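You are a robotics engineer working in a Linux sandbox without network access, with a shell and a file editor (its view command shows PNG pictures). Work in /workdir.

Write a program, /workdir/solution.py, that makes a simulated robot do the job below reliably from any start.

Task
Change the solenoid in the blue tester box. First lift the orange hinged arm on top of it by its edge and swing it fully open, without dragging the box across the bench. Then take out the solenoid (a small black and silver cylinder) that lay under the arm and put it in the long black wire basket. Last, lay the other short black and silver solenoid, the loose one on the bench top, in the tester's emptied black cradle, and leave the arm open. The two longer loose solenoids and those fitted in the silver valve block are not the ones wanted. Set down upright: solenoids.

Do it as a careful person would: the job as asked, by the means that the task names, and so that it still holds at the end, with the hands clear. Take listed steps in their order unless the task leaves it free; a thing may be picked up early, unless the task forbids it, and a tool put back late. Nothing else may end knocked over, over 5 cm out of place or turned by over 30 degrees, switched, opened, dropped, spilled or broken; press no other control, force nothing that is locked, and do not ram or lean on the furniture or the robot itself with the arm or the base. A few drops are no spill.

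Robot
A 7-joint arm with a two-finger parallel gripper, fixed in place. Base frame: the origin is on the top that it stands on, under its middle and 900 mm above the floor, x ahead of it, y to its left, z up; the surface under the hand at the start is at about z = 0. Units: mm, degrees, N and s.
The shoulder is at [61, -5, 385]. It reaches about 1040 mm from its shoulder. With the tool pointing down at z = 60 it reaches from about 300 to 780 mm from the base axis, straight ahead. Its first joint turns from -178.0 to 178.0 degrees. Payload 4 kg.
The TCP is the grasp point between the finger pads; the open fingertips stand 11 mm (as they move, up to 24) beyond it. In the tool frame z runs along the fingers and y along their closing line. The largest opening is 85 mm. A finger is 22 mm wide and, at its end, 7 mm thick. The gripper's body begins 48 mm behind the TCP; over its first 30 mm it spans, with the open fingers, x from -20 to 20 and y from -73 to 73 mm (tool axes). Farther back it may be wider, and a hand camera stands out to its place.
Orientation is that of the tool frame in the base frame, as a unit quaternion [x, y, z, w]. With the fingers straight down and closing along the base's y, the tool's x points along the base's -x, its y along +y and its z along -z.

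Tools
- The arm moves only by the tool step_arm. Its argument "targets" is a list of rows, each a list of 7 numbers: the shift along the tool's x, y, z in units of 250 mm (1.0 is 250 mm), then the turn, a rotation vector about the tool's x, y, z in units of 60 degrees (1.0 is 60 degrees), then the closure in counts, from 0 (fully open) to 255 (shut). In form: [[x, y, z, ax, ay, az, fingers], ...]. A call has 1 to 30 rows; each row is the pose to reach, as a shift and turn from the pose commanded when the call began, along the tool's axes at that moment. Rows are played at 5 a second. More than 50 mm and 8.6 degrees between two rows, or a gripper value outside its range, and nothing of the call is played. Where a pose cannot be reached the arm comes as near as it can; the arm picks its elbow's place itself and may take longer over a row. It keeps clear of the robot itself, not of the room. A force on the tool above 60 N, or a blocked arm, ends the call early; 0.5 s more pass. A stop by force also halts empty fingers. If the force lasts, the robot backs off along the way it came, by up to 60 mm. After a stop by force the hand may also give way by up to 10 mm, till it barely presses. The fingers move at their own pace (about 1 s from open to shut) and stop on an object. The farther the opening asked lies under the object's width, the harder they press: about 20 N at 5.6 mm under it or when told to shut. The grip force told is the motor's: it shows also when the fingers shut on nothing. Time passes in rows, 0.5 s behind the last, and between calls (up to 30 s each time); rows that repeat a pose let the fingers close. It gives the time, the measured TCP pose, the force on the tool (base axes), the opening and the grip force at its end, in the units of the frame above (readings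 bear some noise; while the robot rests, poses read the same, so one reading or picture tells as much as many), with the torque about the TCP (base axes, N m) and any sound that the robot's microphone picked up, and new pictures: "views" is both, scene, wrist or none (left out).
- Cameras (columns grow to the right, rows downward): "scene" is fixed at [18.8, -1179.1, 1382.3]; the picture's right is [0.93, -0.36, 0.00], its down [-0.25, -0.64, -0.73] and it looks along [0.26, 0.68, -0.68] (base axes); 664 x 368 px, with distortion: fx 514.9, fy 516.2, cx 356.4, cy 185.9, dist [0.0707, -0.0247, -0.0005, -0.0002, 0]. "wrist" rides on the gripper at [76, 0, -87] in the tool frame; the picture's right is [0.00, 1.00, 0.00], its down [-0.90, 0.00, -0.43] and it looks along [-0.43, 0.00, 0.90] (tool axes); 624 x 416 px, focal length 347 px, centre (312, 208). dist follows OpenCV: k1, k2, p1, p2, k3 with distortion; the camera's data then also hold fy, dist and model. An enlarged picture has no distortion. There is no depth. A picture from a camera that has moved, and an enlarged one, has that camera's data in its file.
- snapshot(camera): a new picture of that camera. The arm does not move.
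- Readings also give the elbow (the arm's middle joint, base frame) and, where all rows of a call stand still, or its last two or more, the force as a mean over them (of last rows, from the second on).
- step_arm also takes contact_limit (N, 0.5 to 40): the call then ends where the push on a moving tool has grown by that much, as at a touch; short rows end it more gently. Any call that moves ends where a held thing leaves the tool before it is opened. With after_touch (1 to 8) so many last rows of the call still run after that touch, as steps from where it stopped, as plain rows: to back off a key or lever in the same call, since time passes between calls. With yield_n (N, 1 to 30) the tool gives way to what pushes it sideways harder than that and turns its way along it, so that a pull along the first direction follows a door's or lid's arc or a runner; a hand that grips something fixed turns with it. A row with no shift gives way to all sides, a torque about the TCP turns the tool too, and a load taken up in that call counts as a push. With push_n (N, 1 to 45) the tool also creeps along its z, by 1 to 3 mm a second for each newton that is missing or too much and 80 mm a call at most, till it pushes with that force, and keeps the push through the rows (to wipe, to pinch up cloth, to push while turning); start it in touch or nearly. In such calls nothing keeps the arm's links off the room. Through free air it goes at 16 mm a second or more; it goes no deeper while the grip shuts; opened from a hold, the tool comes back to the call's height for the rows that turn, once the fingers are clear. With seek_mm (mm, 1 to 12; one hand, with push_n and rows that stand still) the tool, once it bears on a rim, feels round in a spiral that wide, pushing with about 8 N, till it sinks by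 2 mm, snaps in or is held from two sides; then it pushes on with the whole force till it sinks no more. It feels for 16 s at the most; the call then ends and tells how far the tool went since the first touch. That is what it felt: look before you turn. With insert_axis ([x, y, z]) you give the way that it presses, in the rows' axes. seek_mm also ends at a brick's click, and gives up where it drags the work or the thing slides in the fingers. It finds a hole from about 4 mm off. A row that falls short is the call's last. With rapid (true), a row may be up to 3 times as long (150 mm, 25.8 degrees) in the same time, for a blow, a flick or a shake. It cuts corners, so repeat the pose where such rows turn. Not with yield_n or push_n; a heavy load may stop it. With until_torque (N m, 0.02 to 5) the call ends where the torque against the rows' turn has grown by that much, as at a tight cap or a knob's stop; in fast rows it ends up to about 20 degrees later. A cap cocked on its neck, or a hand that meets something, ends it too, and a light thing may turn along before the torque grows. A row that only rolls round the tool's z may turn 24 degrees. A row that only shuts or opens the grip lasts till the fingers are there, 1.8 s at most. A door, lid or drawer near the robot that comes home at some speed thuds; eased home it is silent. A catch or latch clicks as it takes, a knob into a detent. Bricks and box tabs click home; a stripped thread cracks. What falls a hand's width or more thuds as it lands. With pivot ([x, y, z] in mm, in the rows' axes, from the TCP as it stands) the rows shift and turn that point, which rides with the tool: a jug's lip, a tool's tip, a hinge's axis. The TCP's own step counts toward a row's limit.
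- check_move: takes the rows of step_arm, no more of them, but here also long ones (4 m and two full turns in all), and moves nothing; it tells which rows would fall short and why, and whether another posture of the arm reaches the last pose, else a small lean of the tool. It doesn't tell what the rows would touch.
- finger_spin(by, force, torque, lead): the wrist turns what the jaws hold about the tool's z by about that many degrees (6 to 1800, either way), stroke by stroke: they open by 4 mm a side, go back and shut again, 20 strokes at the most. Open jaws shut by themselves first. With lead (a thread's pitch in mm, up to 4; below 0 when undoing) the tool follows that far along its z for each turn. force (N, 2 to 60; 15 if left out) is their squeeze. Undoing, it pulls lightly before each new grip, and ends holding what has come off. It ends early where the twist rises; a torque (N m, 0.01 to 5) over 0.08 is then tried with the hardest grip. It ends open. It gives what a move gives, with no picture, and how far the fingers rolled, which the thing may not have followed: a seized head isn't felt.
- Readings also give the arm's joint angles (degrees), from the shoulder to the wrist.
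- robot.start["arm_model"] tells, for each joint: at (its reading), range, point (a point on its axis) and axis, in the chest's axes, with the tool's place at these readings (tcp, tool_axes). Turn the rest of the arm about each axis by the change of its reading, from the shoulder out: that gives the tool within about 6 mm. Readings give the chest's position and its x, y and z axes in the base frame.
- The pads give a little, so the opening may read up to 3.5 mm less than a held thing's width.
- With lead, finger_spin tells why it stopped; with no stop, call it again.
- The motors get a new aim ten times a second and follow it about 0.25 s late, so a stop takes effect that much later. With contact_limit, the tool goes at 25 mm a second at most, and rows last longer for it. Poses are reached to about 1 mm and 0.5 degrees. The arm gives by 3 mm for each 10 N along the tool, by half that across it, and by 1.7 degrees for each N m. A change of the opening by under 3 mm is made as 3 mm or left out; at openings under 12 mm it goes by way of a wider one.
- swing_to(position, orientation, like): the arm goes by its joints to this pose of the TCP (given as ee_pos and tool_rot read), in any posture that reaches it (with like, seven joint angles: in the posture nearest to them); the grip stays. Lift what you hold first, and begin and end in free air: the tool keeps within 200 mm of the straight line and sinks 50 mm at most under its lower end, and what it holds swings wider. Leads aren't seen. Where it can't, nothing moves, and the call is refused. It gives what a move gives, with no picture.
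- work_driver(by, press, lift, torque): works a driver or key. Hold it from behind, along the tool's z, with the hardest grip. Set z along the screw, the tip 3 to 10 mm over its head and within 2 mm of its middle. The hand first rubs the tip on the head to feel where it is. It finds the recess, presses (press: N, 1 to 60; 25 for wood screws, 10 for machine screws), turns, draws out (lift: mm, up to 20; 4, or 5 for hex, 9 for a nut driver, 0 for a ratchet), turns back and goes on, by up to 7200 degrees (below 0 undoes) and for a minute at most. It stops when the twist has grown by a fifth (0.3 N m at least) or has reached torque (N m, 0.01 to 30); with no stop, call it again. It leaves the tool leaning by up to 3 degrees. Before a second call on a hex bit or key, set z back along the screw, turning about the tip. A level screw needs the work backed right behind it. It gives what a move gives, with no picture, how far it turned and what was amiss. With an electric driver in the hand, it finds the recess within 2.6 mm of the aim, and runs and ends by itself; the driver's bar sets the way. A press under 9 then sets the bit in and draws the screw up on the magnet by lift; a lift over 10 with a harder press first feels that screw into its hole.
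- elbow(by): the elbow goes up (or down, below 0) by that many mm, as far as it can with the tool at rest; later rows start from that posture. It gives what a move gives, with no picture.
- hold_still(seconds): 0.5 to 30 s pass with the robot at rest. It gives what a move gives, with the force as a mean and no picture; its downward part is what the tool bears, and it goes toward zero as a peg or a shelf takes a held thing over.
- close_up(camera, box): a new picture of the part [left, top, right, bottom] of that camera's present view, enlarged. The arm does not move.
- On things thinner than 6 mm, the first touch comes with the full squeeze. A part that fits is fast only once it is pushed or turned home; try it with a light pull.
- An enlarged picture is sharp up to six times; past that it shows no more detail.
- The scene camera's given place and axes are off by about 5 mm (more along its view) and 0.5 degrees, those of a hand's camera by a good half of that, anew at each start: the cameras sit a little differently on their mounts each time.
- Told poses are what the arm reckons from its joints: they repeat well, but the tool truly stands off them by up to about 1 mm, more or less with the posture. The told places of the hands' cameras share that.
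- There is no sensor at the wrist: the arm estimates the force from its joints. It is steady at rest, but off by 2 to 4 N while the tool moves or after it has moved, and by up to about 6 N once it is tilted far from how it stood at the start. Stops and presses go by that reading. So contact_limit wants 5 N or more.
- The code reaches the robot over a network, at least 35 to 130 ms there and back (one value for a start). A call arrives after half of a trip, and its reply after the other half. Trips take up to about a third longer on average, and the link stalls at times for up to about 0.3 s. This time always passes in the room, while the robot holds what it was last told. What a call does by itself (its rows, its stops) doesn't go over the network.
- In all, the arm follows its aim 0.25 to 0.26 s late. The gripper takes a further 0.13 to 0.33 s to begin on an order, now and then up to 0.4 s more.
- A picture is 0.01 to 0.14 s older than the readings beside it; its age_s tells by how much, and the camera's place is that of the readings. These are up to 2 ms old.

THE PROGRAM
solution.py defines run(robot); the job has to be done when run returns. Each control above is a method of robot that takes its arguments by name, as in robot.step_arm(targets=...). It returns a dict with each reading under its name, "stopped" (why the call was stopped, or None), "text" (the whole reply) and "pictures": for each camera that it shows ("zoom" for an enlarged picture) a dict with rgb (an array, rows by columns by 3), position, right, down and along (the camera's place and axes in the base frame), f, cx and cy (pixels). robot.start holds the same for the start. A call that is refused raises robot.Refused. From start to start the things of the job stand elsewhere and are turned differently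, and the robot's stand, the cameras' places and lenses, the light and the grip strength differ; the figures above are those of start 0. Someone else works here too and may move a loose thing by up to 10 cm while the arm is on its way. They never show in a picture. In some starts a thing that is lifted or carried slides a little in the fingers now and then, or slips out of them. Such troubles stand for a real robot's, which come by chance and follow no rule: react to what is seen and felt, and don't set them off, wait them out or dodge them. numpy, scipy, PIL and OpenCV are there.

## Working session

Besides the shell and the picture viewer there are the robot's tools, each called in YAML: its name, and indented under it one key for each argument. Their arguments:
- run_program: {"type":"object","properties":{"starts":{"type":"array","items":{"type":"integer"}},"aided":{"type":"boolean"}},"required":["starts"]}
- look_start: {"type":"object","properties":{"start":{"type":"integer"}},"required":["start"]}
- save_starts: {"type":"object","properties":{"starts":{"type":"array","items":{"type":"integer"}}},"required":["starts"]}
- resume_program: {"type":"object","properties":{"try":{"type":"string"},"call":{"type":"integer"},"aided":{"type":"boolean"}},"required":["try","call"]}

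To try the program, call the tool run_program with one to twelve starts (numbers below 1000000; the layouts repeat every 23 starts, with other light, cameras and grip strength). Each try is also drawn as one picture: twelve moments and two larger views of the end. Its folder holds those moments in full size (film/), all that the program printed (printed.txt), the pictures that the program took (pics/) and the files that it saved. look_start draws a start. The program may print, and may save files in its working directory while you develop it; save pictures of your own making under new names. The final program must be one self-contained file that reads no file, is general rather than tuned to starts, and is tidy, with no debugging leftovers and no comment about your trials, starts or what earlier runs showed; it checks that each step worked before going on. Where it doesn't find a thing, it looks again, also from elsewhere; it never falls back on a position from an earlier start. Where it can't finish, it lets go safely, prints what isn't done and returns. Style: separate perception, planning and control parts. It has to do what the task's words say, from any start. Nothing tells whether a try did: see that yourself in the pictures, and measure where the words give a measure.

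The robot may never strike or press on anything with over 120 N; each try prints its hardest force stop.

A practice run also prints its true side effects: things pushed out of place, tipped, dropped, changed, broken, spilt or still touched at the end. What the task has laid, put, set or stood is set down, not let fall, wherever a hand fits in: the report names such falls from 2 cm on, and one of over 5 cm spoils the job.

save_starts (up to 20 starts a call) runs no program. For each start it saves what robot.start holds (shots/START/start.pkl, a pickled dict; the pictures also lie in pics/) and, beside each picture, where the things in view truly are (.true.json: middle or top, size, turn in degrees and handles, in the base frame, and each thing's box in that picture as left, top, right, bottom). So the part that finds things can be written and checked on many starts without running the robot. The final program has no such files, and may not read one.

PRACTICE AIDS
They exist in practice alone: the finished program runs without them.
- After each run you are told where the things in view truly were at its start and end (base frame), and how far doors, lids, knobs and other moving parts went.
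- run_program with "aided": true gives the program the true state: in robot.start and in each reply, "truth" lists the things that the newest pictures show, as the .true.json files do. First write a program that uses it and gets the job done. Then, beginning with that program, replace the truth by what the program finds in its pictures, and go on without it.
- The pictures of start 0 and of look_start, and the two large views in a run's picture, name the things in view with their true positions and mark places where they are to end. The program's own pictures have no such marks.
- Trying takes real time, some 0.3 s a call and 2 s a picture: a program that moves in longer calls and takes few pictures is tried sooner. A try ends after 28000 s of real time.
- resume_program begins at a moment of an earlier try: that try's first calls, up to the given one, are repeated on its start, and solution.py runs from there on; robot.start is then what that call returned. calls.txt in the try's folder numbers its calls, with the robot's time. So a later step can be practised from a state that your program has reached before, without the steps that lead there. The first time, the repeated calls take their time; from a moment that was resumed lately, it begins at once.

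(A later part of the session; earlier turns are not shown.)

```bash
cd /workdir/dev; ls -la; wc -l p*.py; cat build.py; cat p0_head.py
```

```text
total 237000
drwxr-xr-x 3 agent agent      4096 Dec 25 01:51 .
drwxr-xr-x 7 agent agent      4096 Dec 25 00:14 ..
drwxr-xr-x 2 agent agent      4096 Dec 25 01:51 bak
-rw-r--r-- 1 agent agent       517 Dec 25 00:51 build.py
-rw-r--r-- 1 agent agent     31170 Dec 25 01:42 cres.pkl
-rw-r--r-- 1 agent agent 242242357 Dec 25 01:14 data.pkl
-rw-r--r-- 1 agent agent      1461 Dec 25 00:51 dbg.py
-rw-r--r-- 1 agent agent       909 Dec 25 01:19 ds.py
-rw-r--r-- 1 agent agent       749 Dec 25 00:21 dump.py
-rw-r--r-- 1 agent agent      1463 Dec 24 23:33 e1.py
-rw-r--r-- 1 agent agent      1342 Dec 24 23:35 e2.py
-rw-r--r-- 1 agent agent      2645 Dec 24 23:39 e3.py
-rw-r--r-- 1 agent agent      1577 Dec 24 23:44 e4.py
-rw-r--r-- 1 agent agent      1755 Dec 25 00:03 e5.py
-rw-r--r-- 1 agent agent      2328 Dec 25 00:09 e6.py
-rw-r--r-- 1 agent agent      2284 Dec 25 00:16 e7.py
-rw-r--r-- 1 agent agent      1288 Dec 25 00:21 e8.py
-rw-r--r-- 1 agent agent      1289 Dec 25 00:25 e9.py
-rw-r--r-- 1 agent agent      3542 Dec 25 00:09 kin0.py
-rw-r--r-- 1 agent agent     61263 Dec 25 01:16 labels.pkl
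-rw-r--r-- 1 agent agent      2758 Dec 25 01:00 lg.py
-rw-r--r-- 1 agent agent      2836 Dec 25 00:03 lib0.py
-rw-r--r-- 1 agent agent      6719 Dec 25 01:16 m2.py
-rw-r--r-- 1 agent agent      1242 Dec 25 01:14 mkdata.py
-rw-r--r-- 1 agent agent       723 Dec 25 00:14 mont.py
-rw-r--r-- 1 agent agent      3104 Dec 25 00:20 o1.py
-rw-r--r-- 1 agent agent      8255 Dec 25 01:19 old_p4_sol.py
-rw-r--r-- 1 agent agent      7839 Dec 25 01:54 p0_head.py
-rw-r--r-- 1 agent agent      5486 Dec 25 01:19 p1_view.py
-rw-r--r-- 1 agent agent      8500 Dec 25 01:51 p2_tester.py
-rw-r--r-- 1 agent agent      5911 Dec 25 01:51 p3_basket.py
-rw-r--r-- 1 agent agent     15520 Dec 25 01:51 p4_sol.py
-rw-r--r-- 1 agent agent     23960 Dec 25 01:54 p5_plan.py
-rw-r--r-- 1 agent agent      7045 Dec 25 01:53 p6_control.py
-rw-r--r-- 1 agent agent     18798 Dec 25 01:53 p7_job.py
-rw-r--r-- 1 agent agent       952 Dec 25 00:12 t1.py
-rw-r--r-- 1 agent agent       588 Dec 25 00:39 t10.py
-rw-r--r-- 1 agent agent       788 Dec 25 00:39 t11.py
-rw-r--r-- 1 agent agent       725 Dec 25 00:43 t12.py
-rw-r--r-- 1 agent agent      2273 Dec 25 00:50 t13.py
-rw-r--r-- 1 agent agent      1108 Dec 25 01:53 t14.py
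-rw-r--r-- 1 agent agent       477 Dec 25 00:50 t15.py
-rw-r--r-- 1 agent agent      1098 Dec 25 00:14 t2.py
-rw-r--r-- 1 agent agent      1252 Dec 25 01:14 t20.py
-rw-r--r-- 1 agent agent      1236 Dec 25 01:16 t21.py
-rw-r--r-- 1 agent agent      1312 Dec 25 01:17 t22.py
-rw-r--r-- 1 agent agent       586 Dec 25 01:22 t23.py
-rw-r--r-- 1 agent agent       983 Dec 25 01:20 t24.py
-rw-r--r-- 1 agent agent       756 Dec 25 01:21 t25.py
-rw-r--r-- 1 agent agent      1006 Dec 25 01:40 t26.py
-rw-r--r-- 1 agent agent      1079 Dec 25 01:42 t27.py
-rw-r--r-- 1 agent agent      1082 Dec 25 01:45 t28.py
-rw-r--r-- 1 agent agent      1865 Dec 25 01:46 t29.py
-rw-r--r-- 1 agent agent       917 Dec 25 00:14 t3.py
-rw-r--r-- 1 agent agent      1360 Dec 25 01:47 t30.py
-rw-r--r-- 1 agent agent       755 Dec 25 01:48 t31.py
-rw-r--r-- 1 agent agent       924 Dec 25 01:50 t32.py
-rw-r--r-- 1 agent agent       417 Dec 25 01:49 t33.py
-rw-r--r-- 1 agent agent      1937 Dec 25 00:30 t4.py
-rw-r--r-- 1 agent agent      1674 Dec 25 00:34 t5.py
-rw-r--r-- 1 agent agent       715 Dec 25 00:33 t6.py
-rw-r--r-- 1 agent agent       554 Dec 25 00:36 t7.py
-rw-r--r-- 1 agent agent      2103 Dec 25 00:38 t8.py
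-rw-r--r-- 1 agent agent      1482 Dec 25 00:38 t9.py
-rw-r--r-- 1 agent agent       630 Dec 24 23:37 util.py
-rw-r--r-- 1 agent agent      3594 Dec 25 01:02 x_collect.py
  220 p0_head.py
  117 p1_view.py
  157 p2_tester.py
   97 p3_basket.py
  269 p4_sol.py
  425 p5_plan.py
  167 p6_control.py
  400 p7_job.py
 1852 total
import sys,re
src=''.join(open('/workdir/dev/'+f).read() for f in ('p0_head.py','p1_view.py','p2_tester.py','p3_basket.py','p4_sol.py','p5_plan.py','p6_control.py','p7_job.py'))
if 'final' in sys.argv: src=''.join(l for l in src.splitlines(True) if 'DEBUG' not in l)
else: src+=open('/workdir/dev/dbg.py').read()
for extra in sys.argv[1:]:
    if extra.endswith('.py'): src+=open('/workdir/dev/'+extra).read()
compile(src,'s','exec'); open('/workdir/solution.py','w').write(src); print(len(src.splitlines()),'lines')
"""Change the solenoid in the blue tester box.

The file has five parts: geometry and part shapes, perception, planning, control, and the job.
Units are mm, degrees and N, in the robot's base frame unless a name says otherwise.
"""
import contextlib
import functools
import itertools
from dataclasses import dataclass, replace

import cv2
import numpy as np
from scipy.optimize import least_squares
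from scipy.spatial.transform import Rotation

# ======================================================================================
# Geometry and part shapes
# ======================================================================================

X, Y, UP = np.eye(3)


def unit(vector):
    vector = np.asarray(vector, float)
    return vector / max(np.linalg.norm(vector), 1e-9)


def heading(degrees):
    return np.stack([np.cos(np.radians(degrees)), np.sin(np.radians(degrees)), np.zeros_like(degrees)], -1)


def azimuth(vector):
    return np.degrees(np.arctan2(vector[1], vector[0]))


def wrap(degrees, period=360.0):
    return (degrees + period / 2) % period - period / 2


def turn(axis, degrees):
    return Rotation.from_rotvec(unit(axis) * degrees, degrees=True).as_matrix()


def pointing_down(yaw):
    """Tool orientation with the fingers straight down and the tool's x along this heading."""
    return np.column_stack([heading(yaw), heading(yaw - 90), -UP])


def angle_between(first, second):
    return np.degrees(Rotation.from_matrix(first.T @ second).magnitude())


def lattice(*axes):
    return np.stack(np.meshgrid(*axes, indexing="ij"), -1).reshape(-1, len(axes)).astype(float)


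def disc(centre, radius, step):
    """Points that fill a level disc, from its middle outwards."""
    span = np.arange(-(radius // step), radius // step + 1) * step
    offsets = lattice(span, span, [0])
    distances = np.linalg.norm(offsets, axis=1)
    return centre + offsets[np.argsort(distances, kind="stable")[:(distances <= radius).sum()]]


def corners(box):
    """Of a box given as [low corner, high corner]."""
    return lattice(*np.transpose(box))


def mirrored(*boxes):
    """The boxes and their mirror images in y."""
    return np.vstack([boxes, np.sort(np.multiply(boxes, [1, -1, 1]), axis=1)])


@dataclass(frozen=True)
class Pose:
    """A frame: its origin p and its axes as the columns of R."""
    p: np.ndarray
    R: np.ndarray

    @staticmethod
    def flat(x, y, yaw, z=0.0):
        return Pose(np.array([x, y, z], float), turn(UP, yaw))

    @property
    def yaw(self):
        return azimuth(self.R[:, 0])

    def to_world(self, points):
        return np.asarray(points, float) @ self.R.T + self.p

    def to_local(self, points):
        return (np.asarray(points, float) - self.p) @ self.R

    def __mul__(self, other):
        return Pose(self.to_world(other.p), self.R @ other.R)

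    def inverse(self):
        return Pose(-self.p @ self.R, self.R.T)

    def moved(self, shift):
        return Pose(self.p + shift, self.R)

    def at_height(self, z):
        return Pose(np.array([self.p[0], self.p[1], z]), self.R)

    def turned(self, axis, degrees):
        """Turned about one of its own axes."""
        return Pose(self.p, self.R @ turn(axis, degrees))


WORLD = Pose.flat(0, 0, 0)


def is_near(first, second, mm, degrees):
    return np.linalg.norm(first.p - second.p) < mm and angle_between(first.R, second.R) < degrees


class Tester:
    """Origin on the bench under the cradle's middle, x along the hinge, y towards the hinge."""
    HALF_LENGTH, HALF_DEPTH, TOP = 110.0, 80.0, 75.0
    BASE_HALF_LENGTH, BASE_HALF_DEPTH, CRADLE_FLOOR = 55.0, 35.0, 79.0
    RAIL_HALF_LENGTH = 50.0
    HINGE = np.array([0.0, 65.0, 113.0])
    ARM_HALF_WIDTH, ARM_LENGTH, ARM_HALF_THICKNESS, ARM_OPEN = 45.0, 81.0, 3.0, 106.0
    KEEP_OUT = (((-1, 112), (-84, 83), 76), ((-1, 56), (-36, 36), 80),        # (|x|, y, top): the box, the cradle's base,
                ((-1, 51), (-21, -15), 87.5), ((-1, 51), (15, 21), 87.5),     # its rails,
                ((44, 58), (45, 83), 122), ((78, 98), (12, 70), 105))         # the hinge's brackets, the test leads

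    @classmethod
    def arm_points(cls, points, angle):
        """Points of the arm (across, out from the hinge, above its mid-plane) at an opening angle."""
        return (np.asarray(points, float) * [1, -1, 1]) @ turn([-1, 0, 0], angle).T + cls.HINGE


class Basket:
    """Origin on the bench under its middle, x along it. Sizes are to the middle of its frame wires."""
    HALF_LENGTH, HALF_WIDTH, RIM, FLOOR_RING, WIRE = 180.5, 48.5, 139.0, 3.0, 2.5
    FLOOR = 5.0


@dataclass(frozen=True)
class Solenoid:
    """Origin on the axis under the connector block, x towards the nozzle's tip, z towards the block.

    It is upright when it lies with the block on top."""
    name: str
    back: float
    tip: float
    necks: tuple  # (from, to, radius) of the nozzle's narrow stretches
    RADIUS, FRONT, DISC_RADIUS, NOZZLE_RADIUS, BLOCK_LENGTH = 12.0, 6.6, 10.4, 5.2, 10.0
    BLOCK = np.array([(-5.0, -7.3, 9.2), (5.0, 7.3, 16.6)])
    GOLD_BARS = mirrored([(-4.8, 2.6, 16.6), (3.0, 5.6, 19.0)])
    COPPER_TABS = mirrored([(-5.9, 7.8, 7.9), (-4.1, 9.0, 13.9)])

    @property
    def length(self):
        return self.tip - self.back

    @property
    def middle(self):
        return np.array([(self.tip + self.back) / 2, 0.0, 0.0])

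    def depth_below_origin(self, axes):
        """How far its lowest point lies under its origin, for each orientation."""
        up = axes[..., 2, :]
        rims = [radius * np.sqrt(np.maximum(1 - up[..., 0] ** 2, 0)) - x * up[..., 0]
                for x, radius in ((self.back, self.RADIUS), (self.FRONT - 1, self.RADIUS), (self.tip, self.NOZZLE_RADIUS))]
        connector = np.vstack([corners(box) for box in (self.BLOCK, *self.GOLD_BARS)])
        return np.maximum.reduce(rims + [(-up @ connector.T).max(-1)])


OLD = Solenoid("old solenoid", -28.6, 22.7, ((12.0, 18.0, 3.2),))
NEW = Solenoid("new solenoid", -30.3, 24.2, ((9.5, 12.7, 3.6), (18.5, 21.7, 3.6)))


def roll_of(pose):
    """How far a lying solenoid is rolled about its axis from upright."""
    return np.degrees(np.arctan2(pose.R[2, 1], pose.R[2, 2]))


def pitch_of(pose):
    """How far its nozzle points down."""
    return np.degrees(np.arcsin(np.clip(-pose.R[2, 0], -1, 1)))


def tilt_of(pose):
    return np.degrees(np.arccos(np.clip(pose.R[2, 2], -1, 1)))


class Hand:
    """The gripper and its camera in the tool frame."""
    WIDEST = 85.0
    FIELD_OF_VIEW = (0.85, 0.56)  # tangents of the half angles

    @staticmethod
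    def fingertip(opening):
        """How far beyond the TCP the fingers end; they swing on links, so this grows as they shut."""
        return np.sqrt(57.15 ** 2 - (opening / 2 - 5.5) ** 2) - 32.6

    @staticmethod
    def counts(opening):
        return int(np.clip(round((85.3 - opening) / 0.335), 0, 255))

    @classmethod
    def fingers(cls, opening):
        """Boxes round the moving parts: (n, [low corner, high corner], 3)."""
        gap, tip = opening / 2, cls.fingertip(opening)
        return mirrored([(-11, gap, tip - 38), (11, gap + 7, tip)], [(-11, gap, tip - 45), (11, gap + 13, tip - 6)],
                        [(-14, gap, -35), (14, gap + 27, tip - 33)], [(-20, 0, -82), (20, 63 + 0.12 * opening, -35)])

    @classmethod
    def boxes(cls, opening):
        palm, plug = [(-15, -42, -102), (15, 42, -50)], [(-54, -14, -121), (-31, 14, -84)]
        camera = [[(66, -13, -115), (98, 13, -84)], [(38, -5, -127), (72, 5, -111)], [(55, -5, -127), (72, 5, -104)]]
        wrist = [[(34, -46, -163), (78, 46, -139)], [(-46, -46, -260), (46, 46, -190)]]
        barrel = [[(-x, -y, -190), (x, y, -102)] for x, y in ((38, 13), (34, 24), (26, 33), (15, 38))]
        return np.vstack([cls.fingers(opening), [palm, plug, *camera, *wrist, *barrel]])
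```

```bash
cd /workdir/dev; cat p1_view.py p2_tester.py
```

```text
# ======================================================================================
# Perception
# ======================================================================================

class View:
    """A picture with its camera. `error` corrects the told camera pose (shift, rotation vector)."""

    def __init__(self, picture, error=np.zeros(6), hand=None):
        self.picture, self.hand = picture, hand
        self.rgb = picture["rgb"]
        told = np.column_stack([picture["right"], picture["down"], picture["along"]])
        self.camera = (Pose(np.array(picture["position"], float), told)
                       * Pose(error[:3], Rotation.from_rotvec(error[3:], degrees=True).as_matrix()))
        self.focal = np.array([picture["f"], picture.get("fy", picture["f"])])
        self.centre = np.array([picture["cx"], picture["cy"]]) - 0.5
        self.distortion = np.array(picture.get("dist", np.zeros(5)), float)
        self.size = np.array(self.rgb.shape[1::-1])

    def project(self, points):
        local = self.camera.to_local(points)
        xy = np.clip(local[..., :2] / np.maximum(local[..., 2:], 1.0), -1.3, 1.3)
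        if self.distortion.any():
            k1, k2, p1, p2, k3 = self.distortion
            x, y = xy[..., 0], xy[..., 1]
            r2 = x * x + y * y
            gain = 1 + r2 * (k1 + r2 * (k2 + r2 * k3))
            xy = np.stack([x * gain + 2 * p1 * x * y + p2 * (r2 + 2 * x * x),
                           y * gain + p1 * (r2 + 2 * y * y) + 2 * p2 * x * y], -1)
        return xy * self.focal + self.centre

    def on_level(self, pixel, z):
        """Where the ray through a pixel meets the level plane at height z."""
        xy = ((np.asarray(pixel, float) - self.centre) / self.focal).reshape(1, 1, 2)
        ray = self.camera.R @ np.append(cv2.undistortPoints(xy, np.eye(3), self.distortion).ravel(), 1.0)
        return self.camera.p + ray * (z - self.camera.p[2]) / min(ray[2], -1e-3)

    def pixels_per_mm(self, point):
        return self.focal[0] / max(self.camera.to_local(point)[2], 1.0)

    def free_mask(self):
        """1 where the picture shows the room, 0 where the robot's own hand may be in the way."""
        mask = np.ones(self.rgb.shape[:2], np.uint8)
        for corners in self.hand or ():
            if self.camera.to_local(corners)[:, 2].min() > 10:
                cv2.fillConvexPoly(mask, cv2.convexHull(self.project(corners).astype(np.int32)), 0)
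        return mask.astype(np.float32)

    def brightness(self):
        """Log brightness, so that differences are contrasts; NaN where the hand is in the way."""
        return np.where(self.free_mask() > 0, np.log(self.rgb.astype(np.float32).mean(2) + 12), np.float32("nan"))


def sample(image, pixels, outside=0.0):
    """Interpolated image values at pixel positions of any shape."""
    flat = np.asarray(pixels, np.float32).reshape(-1, 2)
    count = len(flat)
    padded = np.zeros((-(-count // 1024) * 1024, 2), np.float32)
    padded[:count] = flat
    values = cv2.remap(image, padded.reshape(-1, 1024, 2), None, cv2.INTER_LINEAR,
                       borderMode=cv2.BORDER_CONSTANT, borderValue=(outside,) * 4)
    return values.reshape((-1,) + image.shape[2:])[:count].reshape(np.shape(pixels)[:-1] + image.shape[2:])


def blur(image, sigma):
    return cv2.GaussianBlur(image, (0, 0), max(sigma, 0.3))


def ramp(value, low, high):
    return np.clip((value - low) / (high - low), 0, 1).astype(np.float32)


def place_flat(points, poses):
    """Model points (n, 3) carried to each of the level poses (m, [x, y, yaw]): (m, n, 3)."""
    cos, sin = np.cos(np.radians(poses[:, 2:3])), np.sin(np.radians(poses[:, 2:3]))
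    x, y, z = points.T
    return np.stack([poses[:, :1] + cos * x - sin * y, poses[:, 1:2] + sin * x + cos * y,
                     np.broadcast_to(z, (len(poses), len(z)))], -1)


def climb(score, start, steps, rounds):
    """Pattern search for the highest score; `score` takes a batch of parameter rows."""
    best, steps = np.array(start, float), np.array(steps, float)
    moves = lattice(*[(0, -1, 1) if step else (0,) for step in steps])
    for _ in range(rounds):
        for _ in range(8):
            scores = score(best + moves * steps)
            choice = int(np.argmax(scores))
            if choice == 0:
                break
            best = best + moves[choice] * steps
        steps = steps / 2
    return best, float(scores.max())


def evolve(score, start, spread, rounds, count=60):
    """Cross-entropy search for the highest score, for many coupled parameters; `score` takes a batch of rows."""
    random = np.random.default_rng(0)
    best = mean = np.array(start, float)
    covariance = np.diag(np.square(spread))
    for _ in range(rounds):
        rows = np.vstack([best, random.multivariate_normal(mean, covariance, count)])
        scores = score(rows)
        elite = rows[np.argsort(-scores)[:count // 6]]
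        covariance = 0.45 * covariance + 0.4 * (elite - mean).T @ (elite - mean) / len(elite)
        best, mean = elite[0], elite.mean(0)
    return best, float(scores.max())


def distinct_peaks(rows, scores, spacing, count):
    """The best-scoring parameter rows, no two of them within `spacing` in every parameter."""
    peaks, scores = [], np.array(scores, float)
    while len(peaks) < count and np.isfinite(scores).any():
        peaks.append(rows[np.argmax(scores)])
        scores[(np.abs(rows - peaks[-1]) < spacing).all(1)] = -np.inf
    return peaks


# ---- the tester -----------------------------------------------------------------------

def orange_map(view):
    red, green, blue = blur(view.rgb.astype(np.float32), 0.7).transpose(2, 0, 1)
    return (ramp((red - blue) / (red + blue + 20), 0.22, 0.36) * ramp((red - green) / (red + green + 20), 0.10, 0.18)
            * ramp((green - blue) / (red + 20), 0.04, 0.10))


def blue_map(view):
    red, _, blue = blur(view.rgb.astype(np.float32), 1.0).transpose(2, 0, 1)
    return ramp((blue - red) / (blue + red + 20), 0.06, 0.14)


def rectangle_outline(half_x, half_y, z, step):
    along_x = np.linspace(-half_x, half_x, int(2 * half_x / step) + 1)
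    along_y = np.linspace(-half_y, half_y, int(2 * half_y / step) + 1)
    return np.vstack([lattice(along_x, (-half_y, half_y), [z]), lattice((-half_x, half_x), along_y, [z])])


def find_tester(view):
    """Rough pose of the tester, as a shut orange plate on a blue box; None if it is not seen."""
    orange, blue = orange_map(view), blue_map(view)
    painted = np.maximum(orange, blue)
    plate = Tester.arm_points(lattice(np.linspace(-40, 40, 7), np.linspace(8, 73, 6), [3]), 0)
    rim = rectangle_outline(Tester.HALF_LENGTH - 7, Tester.HALF_DEPTH - 7, Tester.TOP, 12)
    beyond = [rectangle_outline(Tester.HALF_LENGTH + 10, Tester.HALF_DEPTH + 10, z, 12) for z in (0, Tester.TOP)]

    def score(poses):
        seen = lambda image, points: sample(image, view.project(place_flat(points, poses)))
        spill = np.minimum(seen(blue, beyond[0]), seen(blue, beyond[1])).mean(1)
        return (seen(orange, plate).mean(1) + seen(painted, rim).mean(1) + seen(blue, rim).mean(1)) / 3 - spill

    best, best_score = None, 0.62
    count, _, stats, middles = cv2.connectedComponentsWithStats((orange > 0.5).astype(np.uint8))
    for index in range(1, count):
        middle = view.on_level(middles[index], Tester.HINGE[2])
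        if not 1200 < stats[index, cv2.CC_STAT_AREA] / view.pixels_per_mm(middle) ** 2 < 14000:
            continue
        guesses = np.array([[*(middle - plate[:, 1].mean() * heading(yaw + 90))[:2], yaw] for yaw in range(0, 360, 5)])
        found, value = climb(score, guesses[np.argmax(score(guesses))], (4, 4, 3), 3)
        if value > best_score:
            best, best_score = Pose.flat(*found), value
    return best


def arm_edges(view, tester, angle):
    """The side and free edges of the orange arm that form its outline in a view: (start, end) pairs."""
    eye = tester.to_local(view.camera.p)
    half, length, thick = Tester.ARM_HALF_WIDTH, Tester.ARM_LENGTH, Tester.ARM_HALF_THICKNESS
    edges = []
    for start, end, outward in (((-half, 14), (-half, length - 4), (-1, 0)), ((half, 14), (half, length - 4), (1, 0)),
                                ((-half + 4, length), (-16, length), (0, 1)), ((16, length), (half - 4, length), (0, 1))):
        origin, tip = Tester.arm_points([(*start, 0), (*np.add(start, outward), 0)], angle)
        level = -thick if (eye - origin) @ (tip - origin) > 0 else thick
        edges.append(Tester.arm_points([(*start, level), (*end, level)], angle))
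    return edges


def trace_arm(view, tester, reach):
    """Pixels on the outline of the shut arm, sought within `reach` mm of where it is expected."""
    red, _, blue = blur(view.rgb.astype(np.float32), 0.8).transpose(2, 0, 1)
    warmth, orange = red - blue, orange_map(view)
    middle = view.project(tester.to_world(Tester.arm_points([0, Tester.ARM_LENGTH / 2, 0], 0)))
    scale = view.pixels_per_mm(tester.to_world(Tester.HINGE))
    offsets = np.arange(-reach * scale, reach * scale, 0.25)
    traced = []
    for edge in arm_edges(view, tester, 0):
        ends = view.project(tester.to_world(edge))
        normal = unit([ends[1, 1] - ends[0, 1], ends[0, 0] - ends[1, 0]])
        normal *= np.sign(normal @ (ends[0] - middle))
        pixels = []
        for foot in np.linspace(*ends, 14):
            line = foot + offsets[:, None] * normal
            inside = np.flatnonzero(sample(orange, line) > 0.5)
            if not len(inside) or not 16 <= inside[-1] < len(offsets) - 16:
                continue
            near = slice(inside[-1] - 16, inside[-1] + 17)
            profile = sample(warmth, line[near], np.nan)
            if np.isfinite(profile).all():
                pixels.append(line[near][np.flatnonzero(profile >= (profile[:6].mean() + profile[-6:].mean()) / 2)[-1]])
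        if len(pixels) >= 5:
            traced.append((edge, np.array(pixels)))
    return traced


def calibrate_on_tester(pictures, tester):
    """The tester's exact pose and the hand camera's mounting error, from views of the shut arm.

    Returns (pose, error, mean misfit in mm)."""
    state = np.array([*tester.p[:2], tester.yaw, 0, 0, 0, 0, 0, 0])
    expected_error = np.array([3, 3, 5, 0.35, 0.35, 0.35])
    misfit = np.inf
    for reach in (12, 5, 3):
        traces = [trace_arm(View(picture, state[3:]), Pose.flat(*state[:3]), reach) for picture in pictures]
        if sum(len(trace) >= 3 for trace in traces) < 2:
            return tester, np.zeros(6), np.inf

        def residuals(values):
            pose, gaps = Pose.flat(*values[:3]), []
            for picture, trace in zip(pictures, traces):
                view = View(picture, values[3:])
                for edge, pixels in trace:
                    start, end = view.project(pose.to_world(edge))
                    gaps.append((pixels - start) @ unit([end[1] - start[1], start[0] - end[0]])
                                / view.pixels_per_mm(pose.to_world(edge[0])))
            return np.concatenate(gaps + [values[3:] / expected_error * 0.8])

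        fit = least_squares(residuals, state, loss="soft_l1", f_scale=0.4)
        state, misfit = fit.x, float(np.abs(fit.fun[:-6]).mean())
    return Pose.flat(*state[:3]), state[3:], misfit


def arm_angle(view, tester):
    """The arm's opening angle that best explains the orange in a view, and how well (0 to 1)."""
    orange = orange_map(view) > 0.5
    free = view.free_mask() > 0
    slab = lambda margin, angle: tester.to_world(Tester.arm_points(lattice(
        (-Tester.ARM_HALF_WIDTH - margin, Tester.ARM_HALF_WIDTH + margin), (3, Tester.ARM_LENGTH + margin), (-3, 3)), angle))

    def outline(points):
        mask = np.zeros(orange.shape, np.uint8)
        cv2.fillConvexPoly(mask, cv2.convexHull(np.round(view.project(points)).astype(np.int32)), 1)
        return (mask > 0) & free

    orange &= outline(np.vstack([slab(10, angle) for angle in range(-10, 120, 10)]))
    angles = np.arange(-9.0, Tester.ARM_OPEN + 4)
    overlaps = [(mask & orange).sum() / max((mask | orange).sum(), 1) for mask in (outline(slab(0, a)) for a in angles)]
    return float(angles[np.argmax(overlaps)]), float(max(overlaps))


def refit_tester(view, tester):
    """The tester's pose from the outline of the cradle's black base on the blue top; None if that is not near."""
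    red, _, blue = view.rgb.astype(np.float32).transpose(2, 0, 1)
    painted = blue_map(view) > 0.5
    if not painted.any():
        return None
    tint = np.clip((blue - red) / np.median((blue - red)[painted]), 0, 1.2)
    tint = np.where((view.free_mask() > 0) & (orange_map(view) < 0.5), tint, np.float32("nan"))
    scale = view.pixels_per_mm(tester.to_world(UP * Tester.CRADLE_FLOOR))
    half_x, half_y = Tester.BASE_HALF_LENGTH, Tester.BASE_HALF_DEPTH
    sides = [(lattice([sign * half_x], np.linspace(-30, 30, 16), [0]), sign * X) for sign in (-1, 1)]
    sides += [(lattice(np.linspace(-48, 48, 16), [sign * half_y], [0]), sign * Y) for sign in (-1, 1)]
    eye = tester.to_local(view.camera.p)
    edge = np.vstack([points + UP * (Tester.TOP if (eye - points[0]) @ outward > 0 else Tester.CRADLE_FLOOR)
                      for points, outward in sides])
    outward = np.repeat([outward for _, outward in sides], 16, 0)
    rows = lattice(range(-110, 111, 5), range(-110, 111, 5), range(-30, 31, 6)) + [*tester.p[:2], tester.yaw]
    for gap in (6, 3, 1.5):
        image = blur(tint, 0.3 * gap * scale)
        seen = lambda points, poses: sample(image, view.project(place_flat(points, poses)), np.nan)
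        score = lambda poses: np.nan_to_num(seen(edge + gap * outward, poses) - seen(edge - gap * outward, poses)).mean(1)
        row, value = climb(score, rows[np.argmax(score(rows))], np.full(3, 0.4 * gap), 2)
        rows = row[None]
    DEBUG('refit', tester.to_local(Pose.flat(*row).p)[:2], row[2] - tester.yaw, value)
    return Pose.flat(*row) if value > 0.22 else None
```

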